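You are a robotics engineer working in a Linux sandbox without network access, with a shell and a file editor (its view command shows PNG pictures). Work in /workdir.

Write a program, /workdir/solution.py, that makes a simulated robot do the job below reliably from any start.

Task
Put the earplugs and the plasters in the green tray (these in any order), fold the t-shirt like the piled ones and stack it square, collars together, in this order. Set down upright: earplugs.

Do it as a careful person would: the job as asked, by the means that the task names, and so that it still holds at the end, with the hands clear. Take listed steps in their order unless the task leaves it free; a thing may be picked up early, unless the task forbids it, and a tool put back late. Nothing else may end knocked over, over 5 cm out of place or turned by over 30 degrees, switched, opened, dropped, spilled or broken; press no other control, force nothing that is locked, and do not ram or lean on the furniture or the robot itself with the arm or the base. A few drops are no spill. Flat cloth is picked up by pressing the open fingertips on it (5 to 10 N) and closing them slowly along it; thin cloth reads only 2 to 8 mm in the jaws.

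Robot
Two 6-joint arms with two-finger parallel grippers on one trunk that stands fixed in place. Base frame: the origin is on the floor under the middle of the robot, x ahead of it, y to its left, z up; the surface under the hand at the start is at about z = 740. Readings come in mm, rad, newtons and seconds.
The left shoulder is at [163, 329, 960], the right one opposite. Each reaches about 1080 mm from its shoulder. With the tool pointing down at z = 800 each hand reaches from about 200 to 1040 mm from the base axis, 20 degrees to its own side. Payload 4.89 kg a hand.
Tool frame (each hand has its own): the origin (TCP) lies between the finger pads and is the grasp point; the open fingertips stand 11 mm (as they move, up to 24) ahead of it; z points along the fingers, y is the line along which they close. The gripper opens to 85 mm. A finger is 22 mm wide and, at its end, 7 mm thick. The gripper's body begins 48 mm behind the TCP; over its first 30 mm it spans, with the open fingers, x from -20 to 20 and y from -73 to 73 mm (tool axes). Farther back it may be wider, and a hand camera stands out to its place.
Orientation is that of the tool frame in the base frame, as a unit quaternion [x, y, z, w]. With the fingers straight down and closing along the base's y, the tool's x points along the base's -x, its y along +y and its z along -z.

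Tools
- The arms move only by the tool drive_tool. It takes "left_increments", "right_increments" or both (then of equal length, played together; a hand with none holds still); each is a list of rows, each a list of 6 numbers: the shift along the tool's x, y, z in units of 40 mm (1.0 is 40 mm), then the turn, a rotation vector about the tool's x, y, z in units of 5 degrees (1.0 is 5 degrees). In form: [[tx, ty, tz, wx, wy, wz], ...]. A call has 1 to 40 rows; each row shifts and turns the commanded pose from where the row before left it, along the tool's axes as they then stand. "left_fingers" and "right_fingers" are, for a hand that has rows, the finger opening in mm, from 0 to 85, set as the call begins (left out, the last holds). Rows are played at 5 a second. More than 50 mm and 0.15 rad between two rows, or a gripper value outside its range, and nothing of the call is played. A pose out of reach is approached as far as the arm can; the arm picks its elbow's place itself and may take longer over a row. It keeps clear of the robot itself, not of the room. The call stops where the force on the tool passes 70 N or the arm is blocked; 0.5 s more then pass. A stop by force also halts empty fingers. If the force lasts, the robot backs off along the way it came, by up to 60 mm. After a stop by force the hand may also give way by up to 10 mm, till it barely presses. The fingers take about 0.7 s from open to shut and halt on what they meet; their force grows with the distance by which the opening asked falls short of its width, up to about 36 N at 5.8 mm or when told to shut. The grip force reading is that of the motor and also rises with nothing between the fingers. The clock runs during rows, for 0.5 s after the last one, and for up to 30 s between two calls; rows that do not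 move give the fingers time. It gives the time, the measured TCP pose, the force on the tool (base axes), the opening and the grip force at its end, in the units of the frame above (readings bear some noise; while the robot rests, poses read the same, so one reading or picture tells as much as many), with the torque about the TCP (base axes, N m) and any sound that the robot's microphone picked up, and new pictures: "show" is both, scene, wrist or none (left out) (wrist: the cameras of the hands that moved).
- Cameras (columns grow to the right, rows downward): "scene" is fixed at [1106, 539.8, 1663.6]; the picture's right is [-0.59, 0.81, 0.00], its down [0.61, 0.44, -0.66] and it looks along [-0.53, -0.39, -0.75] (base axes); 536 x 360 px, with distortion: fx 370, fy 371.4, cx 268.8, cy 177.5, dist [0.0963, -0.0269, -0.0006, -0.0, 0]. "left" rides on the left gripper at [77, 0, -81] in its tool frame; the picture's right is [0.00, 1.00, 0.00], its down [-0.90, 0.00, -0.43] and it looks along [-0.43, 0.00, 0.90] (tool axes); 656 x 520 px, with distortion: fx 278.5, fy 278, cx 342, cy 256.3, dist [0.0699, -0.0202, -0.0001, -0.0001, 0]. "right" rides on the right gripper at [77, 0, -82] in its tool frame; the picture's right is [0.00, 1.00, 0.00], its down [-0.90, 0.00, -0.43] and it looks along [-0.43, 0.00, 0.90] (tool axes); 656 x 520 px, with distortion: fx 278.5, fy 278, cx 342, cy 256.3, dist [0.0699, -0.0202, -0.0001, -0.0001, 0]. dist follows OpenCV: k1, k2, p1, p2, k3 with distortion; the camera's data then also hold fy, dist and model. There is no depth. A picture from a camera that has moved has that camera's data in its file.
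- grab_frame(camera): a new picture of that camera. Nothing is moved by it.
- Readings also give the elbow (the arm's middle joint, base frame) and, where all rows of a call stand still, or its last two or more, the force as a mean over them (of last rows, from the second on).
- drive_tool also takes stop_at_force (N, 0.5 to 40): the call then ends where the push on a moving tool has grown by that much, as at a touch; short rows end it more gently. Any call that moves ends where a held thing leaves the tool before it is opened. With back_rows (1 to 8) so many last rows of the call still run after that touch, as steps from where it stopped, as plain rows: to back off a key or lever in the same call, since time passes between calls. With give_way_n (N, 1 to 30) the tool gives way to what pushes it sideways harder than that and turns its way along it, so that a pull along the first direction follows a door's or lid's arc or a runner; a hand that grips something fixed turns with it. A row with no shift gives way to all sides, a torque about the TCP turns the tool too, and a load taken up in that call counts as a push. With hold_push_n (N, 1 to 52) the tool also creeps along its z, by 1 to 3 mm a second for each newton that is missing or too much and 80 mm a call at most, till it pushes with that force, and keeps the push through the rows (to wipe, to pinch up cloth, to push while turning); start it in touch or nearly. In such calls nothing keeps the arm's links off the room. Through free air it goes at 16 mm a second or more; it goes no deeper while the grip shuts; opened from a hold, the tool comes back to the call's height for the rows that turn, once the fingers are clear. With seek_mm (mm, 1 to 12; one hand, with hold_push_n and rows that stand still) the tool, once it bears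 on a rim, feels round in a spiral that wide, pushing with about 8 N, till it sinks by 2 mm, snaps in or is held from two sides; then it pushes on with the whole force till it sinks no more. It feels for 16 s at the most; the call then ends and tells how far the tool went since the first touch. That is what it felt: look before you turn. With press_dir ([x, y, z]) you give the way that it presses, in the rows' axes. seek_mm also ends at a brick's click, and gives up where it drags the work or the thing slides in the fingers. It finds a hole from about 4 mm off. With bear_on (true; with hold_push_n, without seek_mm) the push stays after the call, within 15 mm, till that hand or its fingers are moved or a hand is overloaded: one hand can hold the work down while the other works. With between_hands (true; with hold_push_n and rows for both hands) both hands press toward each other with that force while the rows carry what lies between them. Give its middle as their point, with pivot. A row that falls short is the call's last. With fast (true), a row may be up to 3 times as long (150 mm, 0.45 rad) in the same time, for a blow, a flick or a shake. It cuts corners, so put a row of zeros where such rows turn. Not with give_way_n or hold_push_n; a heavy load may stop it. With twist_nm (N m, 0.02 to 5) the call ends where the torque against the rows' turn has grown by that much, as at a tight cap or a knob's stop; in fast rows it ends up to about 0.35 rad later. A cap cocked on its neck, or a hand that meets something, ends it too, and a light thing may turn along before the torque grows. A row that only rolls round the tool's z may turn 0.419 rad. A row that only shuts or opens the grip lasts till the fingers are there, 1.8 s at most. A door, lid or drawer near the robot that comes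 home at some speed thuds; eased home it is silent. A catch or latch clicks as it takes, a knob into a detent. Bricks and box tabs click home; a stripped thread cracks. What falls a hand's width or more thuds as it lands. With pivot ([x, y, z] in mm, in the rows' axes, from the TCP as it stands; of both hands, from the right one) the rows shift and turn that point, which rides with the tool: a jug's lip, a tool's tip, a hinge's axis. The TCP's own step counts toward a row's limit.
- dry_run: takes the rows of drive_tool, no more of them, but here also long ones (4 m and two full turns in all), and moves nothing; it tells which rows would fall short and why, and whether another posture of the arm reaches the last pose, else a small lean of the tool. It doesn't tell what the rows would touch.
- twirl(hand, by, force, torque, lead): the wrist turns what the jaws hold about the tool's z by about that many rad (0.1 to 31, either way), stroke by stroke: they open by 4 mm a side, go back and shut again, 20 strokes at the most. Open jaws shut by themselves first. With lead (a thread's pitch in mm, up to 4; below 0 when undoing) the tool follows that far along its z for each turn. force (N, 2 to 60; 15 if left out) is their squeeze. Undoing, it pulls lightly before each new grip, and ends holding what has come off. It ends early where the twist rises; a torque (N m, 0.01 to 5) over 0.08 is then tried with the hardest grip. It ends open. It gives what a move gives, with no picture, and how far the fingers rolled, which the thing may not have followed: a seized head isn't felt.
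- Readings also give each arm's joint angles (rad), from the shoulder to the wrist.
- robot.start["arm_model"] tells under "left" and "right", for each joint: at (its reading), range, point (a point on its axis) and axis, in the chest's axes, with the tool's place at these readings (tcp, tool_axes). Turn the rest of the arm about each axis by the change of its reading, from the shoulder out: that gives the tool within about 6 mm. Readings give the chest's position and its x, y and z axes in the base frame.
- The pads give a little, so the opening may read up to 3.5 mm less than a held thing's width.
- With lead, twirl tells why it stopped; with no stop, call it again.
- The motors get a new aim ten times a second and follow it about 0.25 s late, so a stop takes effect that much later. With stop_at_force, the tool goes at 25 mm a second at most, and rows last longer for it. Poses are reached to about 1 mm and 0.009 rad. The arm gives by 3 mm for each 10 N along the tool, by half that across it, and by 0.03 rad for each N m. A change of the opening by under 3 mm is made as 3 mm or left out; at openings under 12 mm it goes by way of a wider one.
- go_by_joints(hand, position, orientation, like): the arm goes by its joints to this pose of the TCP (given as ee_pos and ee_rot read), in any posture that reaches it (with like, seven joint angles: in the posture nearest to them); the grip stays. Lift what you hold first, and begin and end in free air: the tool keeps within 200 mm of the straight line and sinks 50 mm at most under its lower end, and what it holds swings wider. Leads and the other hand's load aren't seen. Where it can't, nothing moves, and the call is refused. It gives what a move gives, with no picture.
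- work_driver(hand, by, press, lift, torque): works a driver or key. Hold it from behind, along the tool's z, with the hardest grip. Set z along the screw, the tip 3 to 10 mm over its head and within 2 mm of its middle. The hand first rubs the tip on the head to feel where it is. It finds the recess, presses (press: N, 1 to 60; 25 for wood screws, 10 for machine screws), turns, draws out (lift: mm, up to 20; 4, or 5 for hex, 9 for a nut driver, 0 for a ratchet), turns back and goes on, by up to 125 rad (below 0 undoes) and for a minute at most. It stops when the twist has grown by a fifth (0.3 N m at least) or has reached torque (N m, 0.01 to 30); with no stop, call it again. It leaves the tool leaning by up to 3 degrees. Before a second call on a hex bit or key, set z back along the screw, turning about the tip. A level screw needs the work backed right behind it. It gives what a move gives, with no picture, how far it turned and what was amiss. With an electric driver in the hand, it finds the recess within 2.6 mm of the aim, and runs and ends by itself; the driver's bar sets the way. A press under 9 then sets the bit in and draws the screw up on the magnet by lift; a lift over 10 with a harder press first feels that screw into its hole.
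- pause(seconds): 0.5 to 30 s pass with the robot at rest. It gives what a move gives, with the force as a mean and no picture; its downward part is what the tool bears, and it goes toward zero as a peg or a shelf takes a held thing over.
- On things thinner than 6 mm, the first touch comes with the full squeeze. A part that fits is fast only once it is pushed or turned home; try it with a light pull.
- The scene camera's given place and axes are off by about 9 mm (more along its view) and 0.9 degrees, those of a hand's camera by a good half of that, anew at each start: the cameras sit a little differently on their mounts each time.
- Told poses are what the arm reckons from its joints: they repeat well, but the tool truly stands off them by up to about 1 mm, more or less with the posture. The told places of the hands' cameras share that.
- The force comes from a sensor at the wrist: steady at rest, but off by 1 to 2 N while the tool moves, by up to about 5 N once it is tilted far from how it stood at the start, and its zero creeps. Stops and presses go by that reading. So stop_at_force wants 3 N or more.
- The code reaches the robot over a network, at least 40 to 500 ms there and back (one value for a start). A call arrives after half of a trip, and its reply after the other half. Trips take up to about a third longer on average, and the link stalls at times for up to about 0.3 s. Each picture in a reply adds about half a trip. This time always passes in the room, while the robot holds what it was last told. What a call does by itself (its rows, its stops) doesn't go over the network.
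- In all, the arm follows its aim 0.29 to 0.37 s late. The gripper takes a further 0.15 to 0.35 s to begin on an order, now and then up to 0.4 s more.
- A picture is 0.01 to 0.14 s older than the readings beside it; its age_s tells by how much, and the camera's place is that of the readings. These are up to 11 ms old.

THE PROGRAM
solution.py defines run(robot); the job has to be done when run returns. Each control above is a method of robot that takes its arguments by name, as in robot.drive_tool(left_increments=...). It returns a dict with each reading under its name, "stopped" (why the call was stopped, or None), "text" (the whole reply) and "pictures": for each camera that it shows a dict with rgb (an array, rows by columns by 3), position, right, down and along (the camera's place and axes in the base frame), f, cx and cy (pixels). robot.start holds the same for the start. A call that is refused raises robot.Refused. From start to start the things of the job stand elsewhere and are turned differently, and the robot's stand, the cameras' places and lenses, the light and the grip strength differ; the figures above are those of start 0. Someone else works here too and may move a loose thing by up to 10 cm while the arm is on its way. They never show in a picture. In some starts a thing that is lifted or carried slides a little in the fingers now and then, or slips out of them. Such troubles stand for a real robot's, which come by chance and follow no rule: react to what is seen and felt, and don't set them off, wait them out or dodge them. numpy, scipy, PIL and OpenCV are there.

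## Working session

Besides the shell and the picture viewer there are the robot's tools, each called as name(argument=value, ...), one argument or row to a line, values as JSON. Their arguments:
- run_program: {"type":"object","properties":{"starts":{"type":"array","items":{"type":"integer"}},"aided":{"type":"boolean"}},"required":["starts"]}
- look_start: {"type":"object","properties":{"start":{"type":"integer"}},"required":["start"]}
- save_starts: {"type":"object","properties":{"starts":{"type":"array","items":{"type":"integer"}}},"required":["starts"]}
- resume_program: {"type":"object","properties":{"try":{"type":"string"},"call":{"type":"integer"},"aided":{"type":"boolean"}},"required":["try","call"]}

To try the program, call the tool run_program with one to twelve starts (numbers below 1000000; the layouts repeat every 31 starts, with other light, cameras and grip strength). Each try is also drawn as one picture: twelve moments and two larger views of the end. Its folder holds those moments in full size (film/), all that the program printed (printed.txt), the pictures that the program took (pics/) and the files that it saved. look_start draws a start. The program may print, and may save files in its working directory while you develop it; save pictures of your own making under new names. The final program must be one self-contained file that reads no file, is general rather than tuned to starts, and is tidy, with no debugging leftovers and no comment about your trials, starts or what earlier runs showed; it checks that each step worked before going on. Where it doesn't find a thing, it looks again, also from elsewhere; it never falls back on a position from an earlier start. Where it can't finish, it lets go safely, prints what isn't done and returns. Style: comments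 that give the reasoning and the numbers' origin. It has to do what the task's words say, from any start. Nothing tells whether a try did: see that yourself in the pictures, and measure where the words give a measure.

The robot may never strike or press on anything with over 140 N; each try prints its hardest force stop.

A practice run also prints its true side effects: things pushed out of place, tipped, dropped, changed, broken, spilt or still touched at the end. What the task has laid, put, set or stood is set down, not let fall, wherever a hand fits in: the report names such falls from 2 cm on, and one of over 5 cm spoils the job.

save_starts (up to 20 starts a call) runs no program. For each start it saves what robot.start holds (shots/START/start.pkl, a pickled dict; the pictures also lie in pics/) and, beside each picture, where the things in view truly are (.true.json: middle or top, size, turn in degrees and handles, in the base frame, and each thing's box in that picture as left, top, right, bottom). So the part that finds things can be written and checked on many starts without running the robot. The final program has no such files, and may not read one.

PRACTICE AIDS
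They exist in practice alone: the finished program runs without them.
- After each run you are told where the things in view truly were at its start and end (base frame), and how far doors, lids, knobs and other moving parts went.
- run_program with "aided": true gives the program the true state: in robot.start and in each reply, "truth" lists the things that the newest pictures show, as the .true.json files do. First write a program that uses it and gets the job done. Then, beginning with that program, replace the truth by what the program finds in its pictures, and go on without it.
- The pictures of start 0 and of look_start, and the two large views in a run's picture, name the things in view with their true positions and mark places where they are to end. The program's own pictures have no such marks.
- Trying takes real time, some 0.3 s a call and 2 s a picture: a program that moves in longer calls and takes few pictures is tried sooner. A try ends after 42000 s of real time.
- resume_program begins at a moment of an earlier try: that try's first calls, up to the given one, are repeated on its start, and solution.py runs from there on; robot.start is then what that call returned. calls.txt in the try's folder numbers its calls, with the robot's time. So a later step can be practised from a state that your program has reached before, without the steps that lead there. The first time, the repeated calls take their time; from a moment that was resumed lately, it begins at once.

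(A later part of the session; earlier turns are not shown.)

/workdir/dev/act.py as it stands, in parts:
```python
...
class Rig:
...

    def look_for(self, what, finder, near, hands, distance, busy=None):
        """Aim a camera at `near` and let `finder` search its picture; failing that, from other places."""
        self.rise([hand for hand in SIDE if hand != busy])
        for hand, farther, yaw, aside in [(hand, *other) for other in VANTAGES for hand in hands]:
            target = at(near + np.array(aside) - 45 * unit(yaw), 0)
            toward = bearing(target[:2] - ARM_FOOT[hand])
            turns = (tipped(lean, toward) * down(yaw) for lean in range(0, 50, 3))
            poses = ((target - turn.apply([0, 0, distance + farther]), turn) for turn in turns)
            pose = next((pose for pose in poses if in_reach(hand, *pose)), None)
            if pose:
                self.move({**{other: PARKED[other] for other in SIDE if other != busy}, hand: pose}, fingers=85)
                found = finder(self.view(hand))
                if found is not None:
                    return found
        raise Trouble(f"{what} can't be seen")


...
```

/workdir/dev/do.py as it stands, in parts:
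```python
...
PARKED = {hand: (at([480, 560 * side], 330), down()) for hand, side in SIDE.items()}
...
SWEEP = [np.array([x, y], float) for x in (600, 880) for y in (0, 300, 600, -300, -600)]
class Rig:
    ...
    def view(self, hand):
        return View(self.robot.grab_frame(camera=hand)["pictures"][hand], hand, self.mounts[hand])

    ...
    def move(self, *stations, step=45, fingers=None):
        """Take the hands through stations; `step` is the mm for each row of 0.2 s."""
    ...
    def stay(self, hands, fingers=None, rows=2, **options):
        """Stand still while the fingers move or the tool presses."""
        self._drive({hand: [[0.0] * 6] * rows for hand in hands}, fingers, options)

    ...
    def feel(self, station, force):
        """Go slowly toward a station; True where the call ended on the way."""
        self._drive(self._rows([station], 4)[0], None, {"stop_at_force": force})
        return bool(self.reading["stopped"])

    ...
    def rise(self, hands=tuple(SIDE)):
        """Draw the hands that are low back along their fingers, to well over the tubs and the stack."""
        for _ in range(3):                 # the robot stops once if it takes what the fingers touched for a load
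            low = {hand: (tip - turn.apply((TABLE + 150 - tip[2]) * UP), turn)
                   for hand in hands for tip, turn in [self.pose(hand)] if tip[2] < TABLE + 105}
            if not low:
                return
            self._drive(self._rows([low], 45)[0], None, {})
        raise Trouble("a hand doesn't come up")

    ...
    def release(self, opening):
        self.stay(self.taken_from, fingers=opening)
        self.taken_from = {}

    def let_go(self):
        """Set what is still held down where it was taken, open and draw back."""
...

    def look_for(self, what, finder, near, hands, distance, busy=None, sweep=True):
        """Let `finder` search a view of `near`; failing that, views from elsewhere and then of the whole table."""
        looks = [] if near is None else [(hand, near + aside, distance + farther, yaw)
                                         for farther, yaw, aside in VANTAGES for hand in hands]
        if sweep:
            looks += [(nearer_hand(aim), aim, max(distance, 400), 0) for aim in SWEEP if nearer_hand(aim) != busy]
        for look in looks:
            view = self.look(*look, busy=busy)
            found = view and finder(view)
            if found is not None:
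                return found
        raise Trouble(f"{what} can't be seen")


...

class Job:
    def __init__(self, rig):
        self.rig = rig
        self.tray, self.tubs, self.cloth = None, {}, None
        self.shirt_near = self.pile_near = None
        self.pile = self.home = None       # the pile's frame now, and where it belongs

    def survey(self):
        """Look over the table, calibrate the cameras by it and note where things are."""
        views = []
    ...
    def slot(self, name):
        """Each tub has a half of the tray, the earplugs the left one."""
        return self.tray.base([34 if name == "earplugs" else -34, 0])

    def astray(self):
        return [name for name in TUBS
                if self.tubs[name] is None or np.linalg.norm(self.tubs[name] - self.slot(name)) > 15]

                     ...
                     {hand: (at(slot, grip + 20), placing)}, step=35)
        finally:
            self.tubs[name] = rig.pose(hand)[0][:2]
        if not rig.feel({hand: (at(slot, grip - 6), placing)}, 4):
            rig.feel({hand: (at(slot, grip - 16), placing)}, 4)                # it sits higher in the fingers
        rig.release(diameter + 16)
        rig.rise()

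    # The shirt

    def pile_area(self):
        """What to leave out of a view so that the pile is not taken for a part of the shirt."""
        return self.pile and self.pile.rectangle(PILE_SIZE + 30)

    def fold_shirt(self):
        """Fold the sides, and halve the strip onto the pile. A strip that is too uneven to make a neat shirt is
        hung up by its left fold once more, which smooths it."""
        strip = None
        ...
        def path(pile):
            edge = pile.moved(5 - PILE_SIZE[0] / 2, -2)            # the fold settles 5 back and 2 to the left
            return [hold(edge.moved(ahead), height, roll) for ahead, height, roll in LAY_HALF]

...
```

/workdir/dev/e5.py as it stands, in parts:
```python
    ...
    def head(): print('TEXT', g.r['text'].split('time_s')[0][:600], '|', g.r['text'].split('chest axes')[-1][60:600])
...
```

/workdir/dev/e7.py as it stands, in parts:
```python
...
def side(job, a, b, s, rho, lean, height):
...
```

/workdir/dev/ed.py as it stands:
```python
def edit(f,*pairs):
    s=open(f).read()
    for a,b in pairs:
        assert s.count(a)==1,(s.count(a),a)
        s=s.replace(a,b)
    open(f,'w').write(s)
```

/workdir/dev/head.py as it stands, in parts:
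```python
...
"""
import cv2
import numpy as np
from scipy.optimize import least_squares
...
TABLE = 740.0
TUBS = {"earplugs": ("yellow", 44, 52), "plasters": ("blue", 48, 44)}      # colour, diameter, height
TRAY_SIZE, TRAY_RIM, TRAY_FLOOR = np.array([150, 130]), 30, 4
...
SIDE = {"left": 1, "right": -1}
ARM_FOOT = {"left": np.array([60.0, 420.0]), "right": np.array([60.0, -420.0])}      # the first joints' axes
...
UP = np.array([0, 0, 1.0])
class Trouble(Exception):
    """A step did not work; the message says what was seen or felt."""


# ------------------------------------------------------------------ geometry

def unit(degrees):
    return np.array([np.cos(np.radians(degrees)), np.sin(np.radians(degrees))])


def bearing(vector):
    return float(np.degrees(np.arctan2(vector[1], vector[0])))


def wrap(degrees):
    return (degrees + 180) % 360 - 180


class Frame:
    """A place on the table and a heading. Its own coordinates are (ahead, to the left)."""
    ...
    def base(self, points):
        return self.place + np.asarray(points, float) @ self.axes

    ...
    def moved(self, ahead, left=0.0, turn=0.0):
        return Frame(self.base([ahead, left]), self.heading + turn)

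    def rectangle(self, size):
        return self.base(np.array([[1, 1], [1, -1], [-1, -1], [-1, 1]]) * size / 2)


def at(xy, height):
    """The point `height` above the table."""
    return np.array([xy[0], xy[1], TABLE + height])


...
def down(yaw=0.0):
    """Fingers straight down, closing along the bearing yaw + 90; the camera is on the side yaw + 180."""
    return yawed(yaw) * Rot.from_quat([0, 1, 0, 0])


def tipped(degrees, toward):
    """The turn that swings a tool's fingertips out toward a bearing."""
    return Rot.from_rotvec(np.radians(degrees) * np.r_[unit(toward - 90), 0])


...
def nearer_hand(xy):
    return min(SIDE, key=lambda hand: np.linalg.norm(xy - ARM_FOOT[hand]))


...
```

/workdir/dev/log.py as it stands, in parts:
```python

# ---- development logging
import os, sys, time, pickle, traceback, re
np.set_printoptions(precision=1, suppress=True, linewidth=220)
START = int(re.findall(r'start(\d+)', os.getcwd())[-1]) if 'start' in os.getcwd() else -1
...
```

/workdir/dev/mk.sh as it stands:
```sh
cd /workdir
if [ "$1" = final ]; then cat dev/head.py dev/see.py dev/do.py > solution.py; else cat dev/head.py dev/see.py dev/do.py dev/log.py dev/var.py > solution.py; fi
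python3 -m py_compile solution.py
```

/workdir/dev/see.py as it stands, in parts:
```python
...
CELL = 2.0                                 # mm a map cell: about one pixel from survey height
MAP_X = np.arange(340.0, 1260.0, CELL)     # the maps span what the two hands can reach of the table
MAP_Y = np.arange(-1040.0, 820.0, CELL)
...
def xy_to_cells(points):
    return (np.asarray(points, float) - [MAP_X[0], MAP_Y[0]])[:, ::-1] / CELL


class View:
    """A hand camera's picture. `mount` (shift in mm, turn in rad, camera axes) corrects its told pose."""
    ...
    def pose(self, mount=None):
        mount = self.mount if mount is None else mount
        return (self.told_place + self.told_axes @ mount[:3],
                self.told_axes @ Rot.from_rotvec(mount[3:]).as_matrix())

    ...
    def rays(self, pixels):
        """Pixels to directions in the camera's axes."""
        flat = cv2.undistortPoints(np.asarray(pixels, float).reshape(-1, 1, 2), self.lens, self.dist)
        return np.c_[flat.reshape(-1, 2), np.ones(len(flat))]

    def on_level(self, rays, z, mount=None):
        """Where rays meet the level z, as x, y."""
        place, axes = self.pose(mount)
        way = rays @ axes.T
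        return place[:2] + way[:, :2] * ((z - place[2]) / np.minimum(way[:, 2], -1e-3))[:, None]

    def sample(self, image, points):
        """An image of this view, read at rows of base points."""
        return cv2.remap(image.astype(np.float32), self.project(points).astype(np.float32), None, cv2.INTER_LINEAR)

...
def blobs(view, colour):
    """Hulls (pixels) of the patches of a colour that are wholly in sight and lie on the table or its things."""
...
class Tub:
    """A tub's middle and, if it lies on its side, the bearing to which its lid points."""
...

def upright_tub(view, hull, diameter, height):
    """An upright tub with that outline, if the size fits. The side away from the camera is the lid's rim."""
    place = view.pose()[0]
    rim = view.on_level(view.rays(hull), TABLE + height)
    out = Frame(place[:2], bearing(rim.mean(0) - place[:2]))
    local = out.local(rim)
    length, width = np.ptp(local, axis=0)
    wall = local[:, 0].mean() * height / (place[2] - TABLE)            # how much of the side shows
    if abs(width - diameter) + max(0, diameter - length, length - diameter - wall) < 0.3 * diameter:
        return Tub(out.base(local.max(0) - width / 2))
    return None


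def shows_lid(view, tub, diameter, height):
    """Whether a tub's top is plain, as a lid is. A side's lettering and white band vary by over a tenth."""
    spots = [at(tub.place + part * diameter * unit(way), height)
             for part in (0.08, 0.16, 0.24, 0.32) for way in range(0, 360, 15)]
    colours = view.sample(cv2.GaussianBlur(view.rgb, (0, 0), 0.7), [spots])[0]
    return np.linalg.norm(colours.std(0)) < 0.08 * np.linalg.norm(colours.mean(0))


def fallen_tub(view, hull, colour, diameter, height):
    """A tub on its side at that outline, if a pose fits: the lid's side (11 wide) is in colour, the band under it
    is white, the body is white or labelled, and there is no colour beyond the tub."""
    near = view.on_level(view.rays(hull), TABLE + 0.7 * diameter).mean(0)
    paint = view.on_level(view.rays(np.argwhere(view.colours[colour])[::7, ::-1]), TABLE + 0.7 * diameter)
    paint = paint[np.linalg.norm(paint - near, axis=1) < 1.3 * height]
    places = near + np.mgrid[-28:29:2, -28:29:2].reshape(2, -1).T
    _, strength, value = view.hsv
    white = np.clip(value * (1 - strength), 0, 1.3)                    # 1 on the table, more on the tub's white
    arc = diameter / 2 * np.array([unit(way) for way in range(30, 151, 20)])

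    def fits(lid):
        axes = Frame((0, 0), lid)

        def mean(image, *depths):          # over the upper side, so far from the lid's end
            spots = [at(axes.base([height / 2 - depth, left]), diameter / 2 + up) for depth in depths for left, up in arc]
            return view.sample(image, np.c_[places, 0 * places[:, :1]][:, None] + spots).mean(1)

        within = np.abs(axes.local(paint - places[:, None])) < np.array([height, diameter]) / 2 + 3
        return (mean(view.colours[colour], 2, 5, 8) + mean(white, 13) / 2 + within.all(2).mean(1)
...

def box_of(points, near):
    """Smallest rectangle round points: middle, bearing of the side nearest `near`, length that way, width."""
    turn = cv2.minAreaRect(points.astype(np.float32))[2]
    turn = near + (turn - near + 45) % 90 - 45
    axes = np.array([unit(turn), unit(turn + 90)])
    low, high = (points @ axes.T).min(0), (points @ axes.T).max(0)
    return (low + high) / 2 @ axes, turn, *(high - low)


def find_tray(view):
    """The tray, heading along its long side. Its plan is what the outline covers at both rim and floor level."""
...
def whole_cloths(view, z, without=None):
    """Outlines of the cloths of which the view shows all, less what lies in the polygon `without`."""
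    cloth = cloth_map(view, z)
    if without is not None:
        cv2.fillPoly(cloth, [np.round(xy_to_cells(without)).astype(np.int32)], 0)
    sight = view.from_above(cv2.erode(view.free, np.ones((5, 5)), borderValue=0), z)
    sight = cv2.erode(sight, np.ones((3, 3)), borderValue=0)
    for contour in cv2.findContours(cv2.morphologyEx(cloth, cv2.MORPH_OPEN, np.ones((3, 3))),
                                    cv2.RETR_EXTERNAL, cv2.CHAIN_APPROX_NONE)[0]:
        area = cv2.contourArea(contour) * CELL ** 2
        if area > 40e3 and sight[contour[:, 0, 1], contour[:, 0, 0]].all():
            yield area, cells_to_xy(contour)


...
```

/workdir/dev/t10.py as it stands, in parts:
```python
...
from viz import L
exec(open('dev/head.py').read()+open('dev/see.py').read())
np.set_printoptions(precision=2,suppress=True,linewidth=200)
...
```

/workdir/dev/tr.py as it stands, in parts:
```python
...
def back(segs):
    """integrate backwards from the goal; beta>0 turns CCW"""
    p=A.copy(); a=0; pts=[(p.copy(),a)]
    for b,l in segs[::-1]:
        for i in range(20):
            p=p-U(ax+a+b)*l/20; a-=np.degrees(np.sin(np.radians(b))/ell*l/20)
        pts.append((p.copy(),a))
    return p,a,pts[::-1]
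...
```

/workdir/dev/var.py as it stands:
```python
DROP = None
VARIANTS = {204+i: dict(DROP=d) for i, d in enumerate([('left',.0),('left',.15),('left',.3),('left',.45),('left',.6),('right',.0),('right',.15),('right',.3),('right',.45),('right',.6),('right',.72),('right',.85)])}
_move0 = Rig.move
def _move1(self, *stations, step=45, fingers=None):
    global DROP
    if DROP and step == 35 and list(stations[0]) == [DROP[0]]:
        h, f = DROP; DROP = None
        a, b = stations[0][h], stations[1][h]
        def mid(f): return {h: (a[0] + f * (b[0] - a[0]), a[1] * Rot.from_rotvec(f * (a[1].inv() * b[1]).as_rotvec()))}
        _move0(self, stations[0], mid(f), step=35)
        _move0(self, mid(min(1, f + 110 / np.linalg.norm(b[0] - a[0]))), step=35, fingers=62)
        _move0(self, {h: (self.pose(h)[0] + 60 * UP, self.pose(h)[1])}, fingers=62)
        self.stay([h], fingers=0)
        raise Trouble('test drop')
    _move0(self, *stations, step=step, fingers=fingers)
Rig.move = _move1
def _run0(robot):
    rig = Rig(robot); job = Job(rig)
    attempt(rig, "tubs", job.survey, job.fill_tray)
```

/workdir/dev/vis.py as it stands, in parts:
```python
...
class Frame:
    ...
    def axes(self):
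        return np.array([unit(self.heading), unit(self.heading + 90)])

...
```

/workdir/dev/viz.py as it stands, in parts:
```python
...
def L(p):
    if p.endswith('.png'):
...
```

```bash
cd /workdir; python3 - <<'EOF'
import sys; sys.path.insert(0,'dev')
from ed import edit
s=open('dev/see.py').read()
a=s.index('def upright_tub('); b=s.index('def box_of(')
new='''def upright_tub(view, hull, diameter, height):
    """An outline's misfit as an upright tub, and that tub. The side away from the camera is the lid's rim."""
    place = view.pose()[0]
    rim = view.on_level(view.rays(hull), TABLE + height)
    out = Frame(place[:2], bearing(rim.mean(0) - place[:2]))
    local = out.local(rim)
    length, width = np.ptp(local, axis=0)
    wall = local[:, 0].mean() * height / (place[2] - TABLE)            # how much of the side shows
    misfit = abs(width - diameter) + max(0, diameter - length, length - diameter - wall)
    return misfit, Tub(out.base(local.max(0) - width / 2))


def shows_lid(view, tub, diameter, height):
    """Whether a tub's top is plain, as a lid is. A side's lettering and white band vary by over a tenth."""
    spots = [at(tub.place + part * diameter * unit(way), height)
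             for part in (0.08, 0.16, 0.24, 0.32) for way in range(0, 360, 15)]
    colours = view.sample(cv2.GaussianBlur(view.rgb, (0, 0), 0.7), [spots])[0]
    return np.linalg.norm(colours.std(0)) < 0.08 * np.linalg.norm(colours.mean(0))


def fallen_tub(view, hull, colour, diameter, height):
    """A tub on its side at an outline, if some pose fits: the lid's side (11 wide) is in colour, the band under
    it is white, the body is white or labelled, and no colour lies beyond the tub."""
    level, paint = TABLE + 0.7 * diameter, view.colours[colour]
    near = view.on_level(view.rays(hull), level).mean(0)
    painted = view.on_level(view.rays(np.argwhere(paint)[::7, ::-1]), level)
    painted = painted[np.linalg.norm(painted - near, axis=1) < 1.3 * height]
    if len(painted) < 8:
        return None
    places = near + np.mgrid[-28:29:2, -28:29:2].reshape(2, -1).T
    _, strength, value = view.hsv
    white = np.clip(value * (1 - strength), 0, 1.3)                    # 1 on the table, more on the tub's white
    body = np.maximum(white, 1.3 * paint)
    arc = diameter / 2 * np.array([unit(way) for way in range(30, 151, 20)])

    def scores(axes):
        def mean(image, *depths):          # over the upper side, so far from the lid's end
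            spots = [at(axes.base([height / 2 - depth, left]), diameter / 2 + up)
                     for depth in depths for left, up in arc]
            return view.sample(image, np.c_[places, np.zeros(len(places))][:, None] + spots).mean(1)

        within = np.abs(axes.local(painted - places[:, None])) < np.array([height, diameter]) / 2 + 3
        return mean(paint, 2, 5, 8) + (mean(white, 13) + mean(body, 22, 32, height - 6)) / 2 + within.all(2).mean(1)

    fits = np.array([scores(Frame((0, 0), lid)) for lid in range(0, 360, 8)])
    turn, index = np.unravel_index(fits.argmax(), fits.shape)
    return Tub(places[index], 8 * turn) if fits.max() > 2.55 else None         # a full fit scores 3


def find_tub(view, colour, diameter, height):
    hulls = list(blobs(view, colour))
    misfit, tub = min((upright_tub(view, hull, diameter, height) for hull in hulls),
                      key=lambda fit: fit[0], default=(np.inf, None))
    if misfit > 0.3 * diameter:
        tub = None
    elif shows_lid(view, tub, diameter, height):
        return tub
    return next(filter(None, (fallen_tub(view, hull, colour, diameter, height) for hull in hulls)), tub)


'''
open('dev/see.py','w').write(s[:a]+new+s[b:])

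edit('dev/head.py',('''    """A step did not work; the message says what was seen or felt."""
''','''    """A step did not work; the message says what was seen or felt."""


class Unseen(Trouble):
    """A thing was not found, from any side."""
'''),('import cv2\n','from contextlib import suppress\n\nimport cv2\n'))

s=open('dev/do.py').read()
a=s.index('    def astray(self):'); b=s.index('    # The shirt\n')
new='''    def astray(self, leeway=15):
        return [name for name, tub in self.tubs.items()
                if tub is None or tub.lid is not None or np.linalg.norm(tub.place - self.slot(name)) > leeway]

    def look_at_tray(self):
        """Note where the tray and both tubs are now."""
        def tray_and_tubs(view):
            tray = find_tray(view)
            return tray and (tray, {name: find_tub(view, *TUBS[name]) for name in TUBS})

        near = self.tray.place
        self.tray, tubs = self.rig.look_for("the tray", tray_and_tubs, near, [nearer_hand(near)], 260)
        for name, seen in tubs.items():
            self.tubs[name] = seen or self.search_tub(name)

    def fill_tray(self):
        """Carry tubs until a look shows both upright in their places; one may slip, or be moved before the grip."""
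        for _ in range(6):
            try:
                for name in self.astray():
                    self.carry(name)
            except Trouble as trouble:
                print(f"Looking again, as {trouble}")
                self.rig.let_go()
            self.look_at_tray()
            if not self.astray():
                return
        raise Trouble(f"the {' and the '.join(self.astray())} don't stand in their place")

    def check_tray(self):
        """The shirt has swung close by, so see that the tubs still stand in the tray."""
        self.look_at_tray()
        if self.astray(leeway=40):
            self.fill_tray()

    def search_tub(self, name):
        near = self.tubs[name] and self.tubs[name].place
        return self.rig.look_for(f"the tub of {name}", lambda view: find_tub(view, *TUBS[name]), near,
                                 [] if near is None else [nearer_hand(near)], 350)

    def grip_yaw(self, name):
        """Of the yaws round -90, the one that keeps the open fingers farthest from cloth, tray rim and other tub."""
        taken = self.cloth.copy()
        cv2.polylines(taken, [xy_to_cells(self.tray.rectangle(TRAY_SIZE))], True, 1, 3)
        for other, tub in self.tubs.items():
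            if other != name and tub:
                cv2.circle(taken, xy_to_cells([tub.place])[0], int(TUBS[other][1] / 2 / CELL), 1, cv2.FILLED)
        room = cv2.distanceTransform(1 - taken, cv2.DIST_L2, 3) * CELL

        def clearance(yaw):                # the fingers come down 42 from the tub's middle; 35 of room is ample
            cols, rows = xy_to_cells([self.tubs[name].place + side * 42 * unit(yaw + 90) for side in (1, -1)]).T
            return min(room[rows.clip(0, len(MAP_X) - 1), cols.clip(0, len(MAP_Y) - 1)].min(), 35)

        return max(range(-135, -44, 15), key=lambda yaw: clearance(yaw) - 0.05 * abs(yaw + 90))

    def hover(self, name, hand):
        """Go over a tub till a close look shows it under the fingers. Gives the pose that grips its upper half."""
        rig, grip = self.rig, TUBS[name][2] - 27
        for _ in range(3):
            aim, turn = self.tubs[name].place, tub_hold(hand, self.grip_yaw(name))
            rig.rise()
            rig.move(*[{**PARKED, hand: (at(aim, grip) - turn.apply(back * UP), turn)} for back in (130, 80)],
                     fingers=85)
            seen = find_tub(rig.view(hand), *TUBS[name])
            self.tubs[name] = seen or self.search_tub(name)
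            if seen and np.linalg.norm(seen.place - aim) < 12:
                return at(seen.place, grip), turn
        raise Trouble(f"the tub of {name} is not where it was seen")

    def side_grip(self, name, hand):
        """For a fallen tub: the pose that grips it across its middle, leaning by 30 degrees toward its lid; the
        middle of its bottom; and the level orientations by which the wrist gets there and back."""
        (_, diameter, height), tub = TUBS[name], self.tubs[name]

        def beside_wall(frame):            # so that the jaws don't take the tray's wall along; the tub rolls to them
            jaws = self.tray.local(frame.rectangle(np.array([22, diameter + 40])))
            outside = (np.abs(jaws) - TRAY_SIZE / 2).max(1)
            return outside.max() < -4 or outside.min() > 1

        choices = (Frame(tub.place, tub.lid).moved(0, left) for left in (0, 7, -7, 14, -14, 21, -21))
        middle = next(filter(beside_wall, choices), None)
        if middle is None:
            raise Trouble(f"the {name} lie too close to the tray's wall")
        arm = bearing(tub.place - ARM_FOOT[hand]) + 11 * SIDE[hand]
        yaw = arm + wrap(tub.lid + 180 - arm)                  # the wrist turns by 175 either way from its arm
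        turn = tipped(30, yaw) * down(yaw)
        return ((at(middle.base([2, 0]), diameter / 2) + turn.apply(10 * UP), turn),
                at(middle.base([-height / 2, 0]), diameter / 2), [down((yaw - 90) / 2), down(yaw)])

    def carry(self, name):
        """Take a tub and stand it in the tray."""
        rig, diameter = self.rig, TUBS[name][1]
        self.tubs[name] = self.tubs[name] or self.search_tub(name)
        # A tub keeps its hand, which reaches all of the way on which it may slip out.
        hand = self.hands.setdefault(name, nearer_hand(self.tubs[name].place))
        other = "left" if hand == "right" else "right"
        tip, turn = self.hover(name, hand)
        foot, fallen = at(tip, 0), self.tubs[name].lid is not None
        if fallen:
            (tip, turn), foot, turns = self.side_grip(name, hand)
            rig.move(*[{hand: (tip + 90 * UP, between)} for between in turns])
        rig.move({hand: (tip - turn.apply(50 * UP), turn)}, fingers=diameter + 22)
        if rig.feel({hand: (tip, turn)}, 6):
            raise Trouble(f"the fingers met something on their way round the {name}")
        rig.taken_from = {hand: rig.pose(hand)}
        rig.stay([hand], fingers=0)
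        if abs(rig.width(hand) - diameter) > 6:
            raise Trouble(f"the jaws read {rig.width(hand)} mm where the {name} should be")

        # The tray is loose too, so the free hand sees it anew from its own side, unless the other hides it.
        with suppress(Unseen):
            beside = self.tray.place + [30, 130 if other == "left" else -290]
            self.tray = rig.look_for("the tray", find_tray, beside, [other], 480, busy=hand)
        # Low, so that a slip would be a short fall: over the rim, and for the long way over the shirt's pleats.
        clear = TRAY_RIM + (15 if hand == "left" else 28)
        way, placing = [(tip + clear * UP, turn)], tub_hold(hand, self.tray.heading - 180)
        if fallen:                         # a quarter turn about the jaws' line stands it up
            yaw = self.tray.heading - (180 if hand == "right" else 0)
            placing = tipped(60, yaw + 180) * down(yaw)
            way += [(tip + (clear + 15) * UP, between) for between in (*turns[::-1], down(yaw))]

        def over_slot(height):
            return {hand: (at(self.slot(name), height) + (placing * turn.inv()).apply(tip - foot), placing)}

        try:
            rig.move(*[{hand: pose} for pose in way], over_slot(clear), over_slot(20), step=35)
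        finally:
            self.tubs[name] = Tub(rig.pose(hand)[0][:2])
        if not rig.feel(over_slot(-6), 4):
            rig.feel(over_slot(-16), 4)    # it sits higher in the fingers
        rig.release(diameter + 16)
        rig.rise()

'''
s=s[:a]+new+s[b:]
open('dev/do.py','w').write(s)
edit('dev/do.py',
('''class Job:
''','''def tub_hold(hand, yaw):
    """The orientation for an upright tub. The right hand has to lean to reach across to the tray."""
    return tipped(22 if hand == "right" else 0, yaw + 180) * down(yaw)


class Job:
'''),
('''        self.tray, self.tubs, self.cloth = None, {}, None
''','''        self.tray = self.cloth = None
        self.tubs, self.hands = {}, {}     # by name: the tub as last seen, and the hand that carries it
'''),
('''    def look_for(self, what, finder, near, hands, distance, busy=None, sweep=True):''','''    def look_for(self, what, finder, near, hands, distance, busy=None):'''),
('''        if sweep:
            looks += [(nearer_hand(aim), aim, max(distance, 400), 0) for aim in SWEEP if nearer_hand(aim) != busy]
''','''        if not busy:
            looks += [(nearer_hand(aim), aim, max(distance, 400), 0) for aim in SWEEP]
'''),
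('''raise Trouble(f"{what} can't be seen")''','''raise Unseen(f"{what} can't be seen")'''),
('''        """Draw the hands that are low back along their fingers, to well over the tubs and the stack."""''','''        """Draw the hands that are low back along their fingers, to well over the tubs and the stack."""'''),
)
edit('dev/see.py',
('''    return (np.asarray(points, float) - [MAP_X[0], MAP_Y[0]])[:, ::-1] / CELL
''','''    return np.round((np.asarray(points, float) - [MAP_X[0], MAP_Y[0]])[:, ::-1] / CELL).astype(np.int32)
'''),
('[np.round(xy_to_cells(without)).astype(np.int32)]','[xy_to_cells(without)]'))
edit('dev/log.py',("# ---- development logging\n","# ---- development logging\nTub.__repr__ = lambda t: f'Tub({t.place.round()},{t.lid})'\n"))
EOF
grep -n "xy_to_cells" dev/see.py dev/do.py; grep -n "def rise" -A12 dev/do.py
```

```text
dev/see.py:17:def xy_to_cells(points):
dev/see.py:257:        cv2.fillPoly(cloth, [xy_to_cells(without)], 0)
dev/do.py:302:        cv2.polylines(taken, [xy_to_cells(self.tray.rectangle(TRAY_SIZE))], True, 1, 3)
dev/do.py:305:                cv2.circle(taken, xy_to_cells([tub.place])[0], int(TUBS[other][1] / 2 / CELL), 1, cv2.FILLED)
dev/do.py:309:            cols, rows = xy_to_cells([self.tubs[name].place + side * 42 * unit(yaw + 90) for side in (1, -1)]).T
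93:    def rise(self, hands=tuple(SIDE)):
94-        """Draw the hands that are low back along their fingers, to well over the tubs and the stack."""
95-        for _ in range(3):                 # the robot stops once if it takes what the fingers touched for a load
96-            low = {hand: (tip - turn.apply((TABLE + 150 - tip[2]) * UP), turn)
97-                   for hand in hands for tip, turn in [self.pose(hand)] if tip[2] < TABLE + 105}
98-            if not low:
99-                return
100-            self._drive(self._rows([low], 45)[0], None, {})
101-        raise Trouble("a hand doesn't come up")
102-
103-    def park(self):
104-        self.rise()
105-        self.move(PARKED, fingers=85)
```

```bash
cd /workdir; python3 - <<'EOF'
import sys; sys.path.insert(0,'dev')
from ed import edit
edit('dev/do.py',("[down((yaw - 90) / 2), down(yaw)])","[down(arm), down(yaw)])"))
s=open('dev/var.py').read()
import re
s=re.sub(r'VARIANTS = .*', "VARIANTS = dict(zip([204,205,206,207,216,217,218,219,220,221,212,213], [dict(DROP=d) for d in [('left',.0),('left',.15),('left',.3),('left',.45),('left',.05),('left',.1),('left',.2),('left',.25),('left',.35),('left',.0),('right',.45),('right',.8)]]))", s)
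open('dev/var.py','w').write(s)
EOF
bash dev/mk.sh; python3 - <<'EOF'
import os,sys; os.chdir('/workdir'); sys.path.insert(0,'dev')
from viz import L
import glob,pickle
exec(open('dev/head.py').read()+open('dev/see.py').read()+open('dev/do.py').read())
# old and new tub finders on saved normal views
new=find_tub
ns={}; exec(open('dev/head.py').read()+open('dev/see_030.py').read(),ns)
n=bad=0
for p in sorted(glob.glob('runs/02[89]*/v*.pkl')):
    c=L(p); v=View(c,c['hand'],c['mount'])
    for name,spec in TUBS.items():
        a,b=ns['find_tub'](v,*spec),new(v,*spec); n+=a is not None
        if (a is None)!=(b is None) or (b and (b.lid is not None or np.linalg.norm(a-b.place)>.5)): print(p,name,a,b and (b.place,b.lid),[t['centre'] for t in c['truth'] if t['name']==name])
print(n)
EOF
```

```text
375
```

run_program(
  starts=[204,205,206,207,216,217,218,219,220,221,212,213],
  aided=true,
)

```text
start 204: the program ran to its end; ended at 204 s after 82 calls; force stops 0; side effects: none; picture: runs/031_start204/film.png
truly, at the start (base frame, mm): earplugs middle [676.0, 514.0, 766.0], turned 172.0 degrees; green tray top [548.0, 410.0, 744.0], turned -90.0 degrees; plasters middle [680.0, -244.0, 762.0], turned -90.0 degrees; orange t-shirt middle [757.0, 71.0, 750.0], its own corners (two of the hem, then the upper outer ends) [[500.0, 256.0, 742.0], [524.0, -218.0, 750.0], [897.0, -243.0, 743.0], [821.0, 438.0, 766.0]], the middle of its top edge [985.0, 114.0, 742.0], 70% lying open; green tray middle [548.0, 410.0, 755.0], turned -90.0 degrees
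truly, at the end (base frame, mm): earplugs middle [735.0, 545.0, 762.0], turned 121.0 degrees; green tray top [548.0, 410.0, 744.0], turned -90.0 degrees; plasters middle [680.0, -244.0, 762.0], turned -90.0 degrees; orange t-shirt middle [757.0, 71.0, 750.0], its own corners (two of the hem, then the upper outer ends) [[500.0, 256.0, 742.0], [524.0, -218.0, 750.0], [897.0, -243.0, 743.0], [821.0, 438.0, 766.0]], the middle of its top edge [985.0, 114.0, 742.0], 70% lying open; green tray middle [548.0, 410.0, 755.0], turned -90.0 degrees; folded orange t-shirt middle [703.0, -475.0, 769.0], turned -91.0 degrees; folded orange t-shirt middle [708.0, -485.0, 749.0], turned -93.0 degrees
Looking again, as stopped in row 3 (left hand): the held thing left the tool; the commanded pose is now the measured one
Looking again, as the left hand stopped short of [754. 556. 797.]
Looking again, as the left hand stopped short of [754. 556. 797.]
Looking again, as the left hand stopped short of [754. 556. 797.]
Looking again, as the left hand stopped short of [754. 557. 797.]
Looking again, as the left hand stopped short of [754. 557. 797.]
Not done: tubs, as the earplugs and the plasters don't stand in their place.

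start 205: the program ran to its end; ended at 114 s after 52 calls; force stops 0; side effects: none; picture: runs/031_start205/film.png
truly, at the start (base frame, mm): earplugs middle [747.0, 315.0, 766.0], turned -104.0 degrees; green tray top [548.0, 260.0, 744.0], turned -90.0 degrees; plasters middle [729.0, -415.0, 762.0], turned -81.0 degrees; orange t-shirt middle [757.0, -79.0, 750.0], its own corners (two of the hem, then the upper outer ends) [[500.0, 106.0, 742.0], [524.0, -368.0, 750.0], [897.0, -393.0, 743.0], [821.0, 288.0, 766.0]], the middle of its top edge [985.0, -36.0, 742.0], 70% lying open; green tray middle [548.0, 260.0, 755.0], turned -90.0 degrees
truly, at the end (base frame, mm): earplugs middle [550.0, 294.0, 770.0], turned 167.0 degrees; green tray top [548.0, 260.0, 744.0], turned -90.0 degrees; plasters middle [548.0, 226.0, 766.0], turned -80.0 degrees; orange t-shirt middle [757.0, -79.0, 750.0], its own corners (two of the hem, then the upper outer ends) [[500.0, 106.0, 742.0], [524.0, -368.0, 750.0], [897.0, -393.0, 743.0], [821.0, 288.0, 766.0]], the middle of its top edge [985.0, -36.0, 742.0], 70% lying open; green tray middle [548.0, 260.0, 755.0], turned -90.0 degrees; folded orange t-shirt middle [692.0, -642.0, 769.0], turned -85.0 degrees; folded orange t-shirt middle [697.0, -644.0, 749.0], turned -87.0 degrees
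Looking again, as test drop

start 206: the program ran to its end; ended at 115 s after 51 calls; force stops 0; side effects: none; picture: runs/031_start206/film.png
truly, at the start (base frame, mm): earplugs middle [745.0, 253.0, 766.0], turned -95.0 degrees; green tray top [598.0, 260.0, 744.0], turned -90.0 degrees; plasters middle [672.0, -421.0, 762.0], turned -100.0 degrees; orange t-shirt middle [807.0, -79.0, 750.0], its own corners (two of the hem, then the upper outer ends) [[550.0, 106.0, 742.0], [574.0, -368.0, 750.0], [947.0, -393.0, 743.0], [871.0, 288.0, 766.0]], the middle of its top edge [1035.0, -36.0, 742.0], 70% lying open; green tray middle [598.0, 260.0, 755.0], turned -90.0 degrees
truly, at the end (base frame, mm): earplugs middle [599.0, 298.0, 770.0], turned 48.0 degrees; green tray top [598.0, 260.0, 744.0], turned -90.0 degrees; plasters middle [597.0, 227.0, 766.0], turned -100.0 degrees; orange t-shirt middle [807.0, -79.0, 750.0], its own corners (two of the hem, then the upper outer ends) [[550.0, 106.0, 742.0], [574.0, -368.0, 750.0], [947.0, -393.0, 743.0], [871.0, 288.0, 766.0]], the middle of its top edge [1035.0, -36.0, 742.0], 70% lying open; green tray middle [598.0, 260.0, 755.0], turned -90.0 degrees; folded orange t-shirt middle [738.0, -631.0, 769.0], turned -89.0 degrees; folded orange t-shirt middle [744.0, -639.0, 749.0], turned -92.0 degrees
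Looking again, as test drop

start 207: the program ran to its end; ended at 114 s after 53 calls; force stops 0; side effects: none; picture: runs/031_start207/film.png
truly, at the start (base frame, mm): earplugs middle [643.0, 449.0, 766.0], turned -155.0 degrees; green tray top [498.0, 360.0, 744.0], turned -90.0 degrees; plasters middle [662.0, -286.0, 762.0], turned -94.0 degrees; orange t-shirt middle [707.0, 21.0, 750.0], its own corners (two of the hem, then the upper outer ends) [[450.0, 206.0, 742.0], [474.0, -268.0, 750.0], [847.0, -293.0, 743.0], [771.0, 388.0, 766.0]], the middle of its top edge [935.0, 64.0, 742.0], 70% lying open; green tray middle [498.0, 360.0, 755.0], turned -90.0 degrees; folded orange t-shirt middle [660.0, -526.0, 769.0], turned -101.0 degrees; folded orange t-shirt middle [662.0, -533.0, 749.0], turned -104.0 degrees
truly, at the end (base frame, mm): earplugs middle [497.0, 393.0, 770.0], turned 15.0 degrees; green tray top [498.0, 359.0, 744.0], turned -90.0 degrees; plasters middle [500.0, 326.0, 766.0], turned -109.0 degrees; orange t-shirt middle [707.0, 21.0, 750.0], its own corners (two of the hem, then the upper outer ends) [[450.0, 206.0, 742.0], [474.0, -268.0, 750.0], [847.0, -293.0, 743.0], [771.0, 388.0, 766.0]], the middle of its top edge [935.0, 64.0, 742.0], 70% lying open; green tray middle [498.0, 359.0, 755.0], turned -90.0 degrees; folded orange t-shirt middle [660.0, -526.0, 769.0], turned -101.0 degrees; folded orange t-shirt middle [662.0, -533.0, 749.0], turned -104.0 degrees
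Looking again, as test drop

start 216: the program ran to its end; ended at 131 s after 56 calls; force stops 0; side effects: none; picture: runs/031_start216/film.png
truly, at the start (base frame, mm): earplugs middle [675.0, 392.0, 766.0], turned -103.0 degrees; green tray top [548.0, 360.0, 744.0], turned -90.0 degrees; plasters middle [601.0, -328.0, 762.0], turned -88.0 degrees; orange t-shirt middle [757.0, 21.0, 750.0], its own corners (two of the hem, then the upper outer ends) [[500.0, 206.0, 742.0], [524.0, -268.0, 750.0], [897.0, -293.0, 743.0], [821.0, 388.0, 766.0]], the middle of its top edge [985.0, 64.0, 742.0], 70% lying open; green tray middle [548.0, 360.0, 755.0], turned -90.0 degrees
truly, at the end (base frame, mm): earplugs middle [549.0, 396.0, 770.0], turned -85.0 degrees; green tray top [548.0, 360.0, 744.0], turned -90.0 degrees; plasters middle [548.0, 327.0, 766.0], turned -88.0 degrees; orange t-shirt middle [757.0, 21.0, 750.0], its own corners (two of the hem, then the upper outer ends) [[500.0, 206.0, 742.0], [524.0, -268.0, 750.0], [897.0, -293.0, 743.0], [821.0, 388.0, 766.0]], the middle of its top edge [985.0, 64.0, 742.0], 70% lying open; green tray middle [548.0, 360.0, 755.0], turned -90.0 degrees; folded orange t-shirt middle [676.0, -539.0, 769.0], turned -88.0 degrees; folded orange t-shirt middle [681.0, -546.0, 749.0], turned -91.0 degrees
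Looking again, as test drop

start 217: the program ran to its end; ended at 112 s after 54 calls; force stops 0; side effects: none; picture: runs/031_start217/film.png
truly, at the start (base frame, mm): earplugs middle [814.0, 331.0, 766.0], turned -122.0 degrees; green tray top [598.0, 210.0, 744.0], turned -90.0 degrees; plasters middle [726.0, -457.0, 762.0], turned -109.0 degrees; orange t-shirt middle [807.0, -129.0, 750.0], its own corners (two of the hem, then the upper outer ends) [[550.0, 56.0, 742.0], [574.0, -418.0, 750.0], [947.0, -443.0, 743.0], [871.0, 238.0, 766.0]], the middle of its top edge [1035.0, -86.0, 742.0], 70% lying open; green tray middle [598.0, 210.0, 755.0], turned -90.0 degrees
truly, at the end (base frame, mm): earplugs middle [599.0, 243.0, 770.0], turned 114.0 degrees; green tray top [598.0, 210.0, 744.0], turned -90.0 degrees; plasters middle [596.0, 176.0, 766.0], turned -108.0 degrees; orange t-shirt middle [807.0, -129.0, 750.0], its own corners (two of the hem, then the upper outer ends) [[550.0, 56.0, 742.0], [574.0, -418.0, 750.0], [947.0, -443.0, 743.0], [871.0, 238.0, 766.0]], the middle of its top edge [1035.0, -86.0, 742.0], 70% lying open; green tray middle [598.0, 210.0, 755.0], turned -90.0 degrees
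Looking again, as test drop

start 218: the program ran to its end; ended at 168 s after 76 calls; force stops 0; side effects: earplugs was let fall 3 cm into its place; picture: runs/031_start218/film.png
truly, at the start (base frame, mm): earplugs middle [705.0, 324.0, 766.0], turned -100.0 degrees; green tray top [548.0, 310.0, 744.0], turned -90.0 degrees; plasters middle [674.0, -347.0, 762.0], turned -101.0 degrees; orange t-shirt middle [757.0, -29.0, 750.0], its own corners (two of the hem, then the upper outer ends) [[500.0, 156.0, 742.0], [524.0, -318.0, 750.0], [897.0, -343.0, 743.0], [821.0, 338.0, 766.0]], the middle of its top edge [985.0, 14.0, 742.0], 70% lying open; green tray middle [548.0, 310.0, 755.0], turned -90.0 degrees; folded orange t-shirt middle [729.0, -563.0, 769.0], turned -79.0 degrees; folded orange t-shirt middle [734.0, -563.0, 749.0], turned -82.0 degrees
truly, at the end (base frame, mm): earplugs middle [702.0, 343.0, 762.0], turned -82.0 degrees; green tray top [548.0, 310.0, 744.0], turned -90.0 degrees; plasters middle [674.0, -347.0, 762.0], turned -101.0 degrees; orange t-shirt middle [757.0, -29.0, 750.0], its own corners (two of the hem, then the upper outer ends) [[500.0, 156.0, 742.0], [524.0, -318.0, 750.0], [897.0, -343.0, 743.0], [821.0, 338.0, 766.0]], the middle of its top edge [985.0, 14.0, 742.0], 70% lying open; folded orange t-shirt middle [729.0, -563.0, 769.0], turned -79.0 degrees; green tray middle [548.0, 310.0, 755.0], turned -90.0 degrees; folded orange t-shirt middle [734.0, -563.0, 749.0], turned -82.0 degrees
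Looking again, as test drop
Looking again, as the left hand stopped short of [723. 346. 797.]
Looking again, as the left hand stopped short of [722. 346. 797.]
Looking again, as the left hand stopped short of [721. 345. 797.]
Looking again, as the left hand stopped short of [722. 346. 797.]
Looking again, as the left hand stopped short of [723. 346. 797.]
Not done: tubs, as the earplugs and the plasters don't stand in their place.

start 219: the program ran to its end; ended at 126 s after 62 calls; force stops 0; side effects: none; picture: runs/031_start219/film.png
truly, at the start (base frame, mm): earplugs middle [642.0, 412.0, 766.0], turned 82.0 degrees; green tray top [498.0, 310.0, 744.0], turned -90.0 degrees; plasters middle [718.0, -364.0, 762.0], turned -105.0 degrees; orange t-shirt middle [707.0, -29.0, 750.0], its own corners (two of the hem, then the upper outer ends) [[450.0, 156.0, 742.0], [474.0, -318.0, 750.0], [847.0, -343.0, 743.0], [771.0, 338.0, 766.0]], the middle of its top edge [935.0, 14.0, 742.0], 70% lying open; green tray middle [498.0, 310.0, 755.0], turned -90.0 degrees; folded orange t-shirt middle [621.0, -567.0, 769.0], turned -93.0 degrees; folded orange t-shirt middle [626.0, -580.0, 749.0], turned -96.0 degrees
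truly, at the end (base frame, mm): earplugs middle [499.0, 340.0, 770.0], turned -31.0 degrees; green tray top [498.0, 308.0, 744.0], turned -90.0 degrees; plasters middle [500.0, 276.0, 766.0], turned -90.0 degrees; orange t-shirt middle [707.0, -29.0, 750.0], its own corners (two of the hem, then the upper outer ends) [[450.0, 156.0, 742.0], [474.0, -318.0, 750.0], [847.0, -343.0, 743.0], [771.0, 338.0, 766.0]], the middle of its top edge [935.0, 14.0, 742.0], 70% lying open; green tray middle [498.0, 308.0, 755.0], turned -90.0 degrees; folded orange t-shirt middle [621.0, -567.0, 769.0], turned -93.0 degrees; folded orange t-shirt middle [626.0, -580.0, 749.0], turned -96.0 degrees
Looking again, as the jaws read 0.0 mm where the earplugs should be
Looking again, as test drop

start 220: the program ran to its end; ended at 125 s after 52 calls; force stops 0; side effects: none; picture: runs/031_start220/film.png
truly, at the start (base frame, mm): earplugs middle [790.0, 375.0, 766.0], turned -117.0 degrees; green tray top [598.0, 360.0, 744.0], turned -90.0 degrees; plasters middle [736.0, -309.0, 762.0], turned -104.0 degrees; orange t-shirt middle [807.0, 21.0, 750.0], its own corners (two of the hem, then the upper outer ends) [[550.0, 206.0, 742.0], [574.0, -268.0, 750.0], [947.0, -293.0, 743.0], [871.0, 388.0, 766.0]], the middle of its top edge [1035.0, 64.0, 742.0], 70% lying open; green tray middle [598.0, 360.0, 755.0], turned -90.0 degrees
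truly, at the end (base frame, mm): earplugs middle [598.0, 394.0, 770.0], turned 172.0 degrees; green tray top [598.0, 360.0, 744.0], turned -90.0 degrees; plasters middle [597.0, 324.0, 766.0], turned -103.0 degrees; orange t-shirt middle [807.0, 21.0, 750.0], its own corners (two of the hem, then the upper outer ends) [[550.0, 206.0, 742.0], [574.0, -268.0, 750.0], [947.0, -293.0, 743.0], [871.0, 388.0, 766.0]], the middle of its top edge [1035.0, 64.0, 742.0], 70% lying open; green tray middle [598.0, 360.0, 755.0], turned -90.0 degrees; folded orange t-shirt middle [772.0, -549.0, 769.0], turned -73.0 degrees; folded orange t-shirt middle [777.0, -555.0, 749.0], turned -76.0 degrees
Looking again, as test drop

start 221: the program ran to its end; ended at 108 s after 57 calls; force stops 0; side effects: none; picture: runs/031_start221/film.png
truly, at the start (base frame, mm): earplugs middle [723.0, 398.0, 766.0], turned -102.0 degrees; green tray top [548.0, 410.0, 744.0], turned -90.0 degrees; plasters middle [672.0, -244.0, 762.0], turned -67.0 degrees; orange t-shirt middle [757.0, 71.0, 750.0], its own corners (two of the hem, then the upper outer ends) [[500.0, 256.0, 742.0], [524.0, -218.0, 750.0], [897.0, -243.0, 743.0], [821.0, 438.0, 766.0]], the middle of its top edge [985.0, 114.0, 742.0], 70% lying open; green tray middle [548.0, 410.0, 755.0], turned -90.0 degrees
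truly, at the end (base frame, mm): earplugs middle [548.0, 444.0, 770.0], turned 148.0 degrees; green tray top [548.0, 410.0, 744.0], turned -90.0 degrees; plasters middle [548.0, 376.0, 766.0], turned -67.0 degrees; orange t-shirt middle [757.0, 71.0, 750.0], its own corners (two of the hem, then the upper outer ends) [[500.0, 256.0, 742.0], [524.0, -218.0, 750.0], [897.0, -243.0, 743.0], [821.0, 438.0, 766.0]], the middle of its top edge [985.0, 114.0, 742.0], 70% lying open; green tray middle [548.0, 410.0, 755.0], turned -90.0 degrees; folded orange t-shirt middle [665.0, -495.0, 769.0], turned -88.0 degrees; folded orange t-shirt middle [671.0, -502.0, 749.0], turned -91.0 degrees
Looking again, as test drop

start 212: the program ran to its end; ended at 109 s after 52 calls; force stops 0; side effects: none; picture: runs/031_start212/film.png
truly, at the start (base frame, mm): earplugs middle [713.0, 360.0, 766.0], turned -65.0 degrees; green tray top [548.0, 360.0, 744.0], turned -90.0 degrees; plasters middle [720.0, -275.0, 762.0], turned -86.0 degrees; orange t-shirt middle [757.0, 21.0, 750.0], its own corners (two of the hem, then the upper outer ends) [[500.0, 206.0, 742.0], [524.0, -268.0, 750.0], [897.0, -293.0, 743.0], [821.0, 388.0, 766.0]], the middle of its top edge [985.0, 64.0, 742.0], 70% lying open; green tray middle [548.0, 360.0, 755.0], turned -90.0 degrees
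truly, at the end (base frame, mm): earplugs middle [548.0, 396.0, 770.0], turned -65.0 degrees; green tray top [548.0, 360.0, 744.0], turned -90.0 degrees; plasters middle [548.0, 326.0, 766.0], turned -50.0 degrees; orange t-shirt middle [757.0, 21.0, 749.0], its own corners (two of the hem, then the upper outer ends) [[500.0, 206.0, 742.0], [525.0, -269.0, 745.0], [897.0, -293.0, 743.0], [821.0, 388.0, 766.0]], the middle of its top edge [985.0, 64.0, 742.0], 70% lying open; green tray middle [548.0, 360.0, 755.0], turned -90.0 degrees; folded orange t-shirt middle [703.0, -517.0, 769.0], turned -89.0 degrees; folded orange t-shirt middle [710.0, -525.0, 749.0], turned -91.0 degrees
Looking again, as test drop

start 213: the program ran to its end; ended at 97 s after 49 calls; force stops 0; side effects: none; picture: runs/031_start213/film.png
truly, at the start (base frame, mm): earplugs middle [728.0, 339.0, 766.0], turned -121.0 degrees; green tray top [598.0, 310.0, 744.0], turned -90.0 degrees; plasters middle [779.0, -344.0, 762.0], turned -72.0 degrees; orange t-shirt middle [807.0, -29.0, 750.0], its own corners (two of the hem, then the upper outer ends) [[550.0, 156.0, 742.0], [574.0, -318.0, 750.0], [947.0, -343.0, 743.0], [871.0, 338.0, 766.0]], the middle of its top edge [1035.0, 14.0, 742.0], 70% lying open; green tray middle [598.0, 310.0, 755.0], turned -90.0 degrees
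truly, at the end (base frame, mm): earplugs middle [599.0, 337.0, 770.0], turned -77.0 degrees; green tray top [598.0, 310.0, 744.0], turned -90.0 degrees; plasters middle [598.0, 275.0, 766.0], turned -62.0 degrees; orange t-shirt middle [807.0, -29.0, 750.0], its own corners (two of the hem, then the upper outer ends) [[550.0, 156.0, 742.0], [574.0, -318.0, 750.0], [947.0, -343.0, 743.0], [871.0, 338.0, 766.0]], the middle of its top edge [1035.0, 14.0, 742.0], 70% lying open; green tray middle [598.0, 310.0, 755.0], turned -90.0 degrees; folded orange t-shirt middle [734.0, -579.0, 769.0], turned -83.0 degrees; folded orange t-shirt middle [739.0, -579.0, 749.0], turned -86.0 degrees
Looking again, as test drop
```

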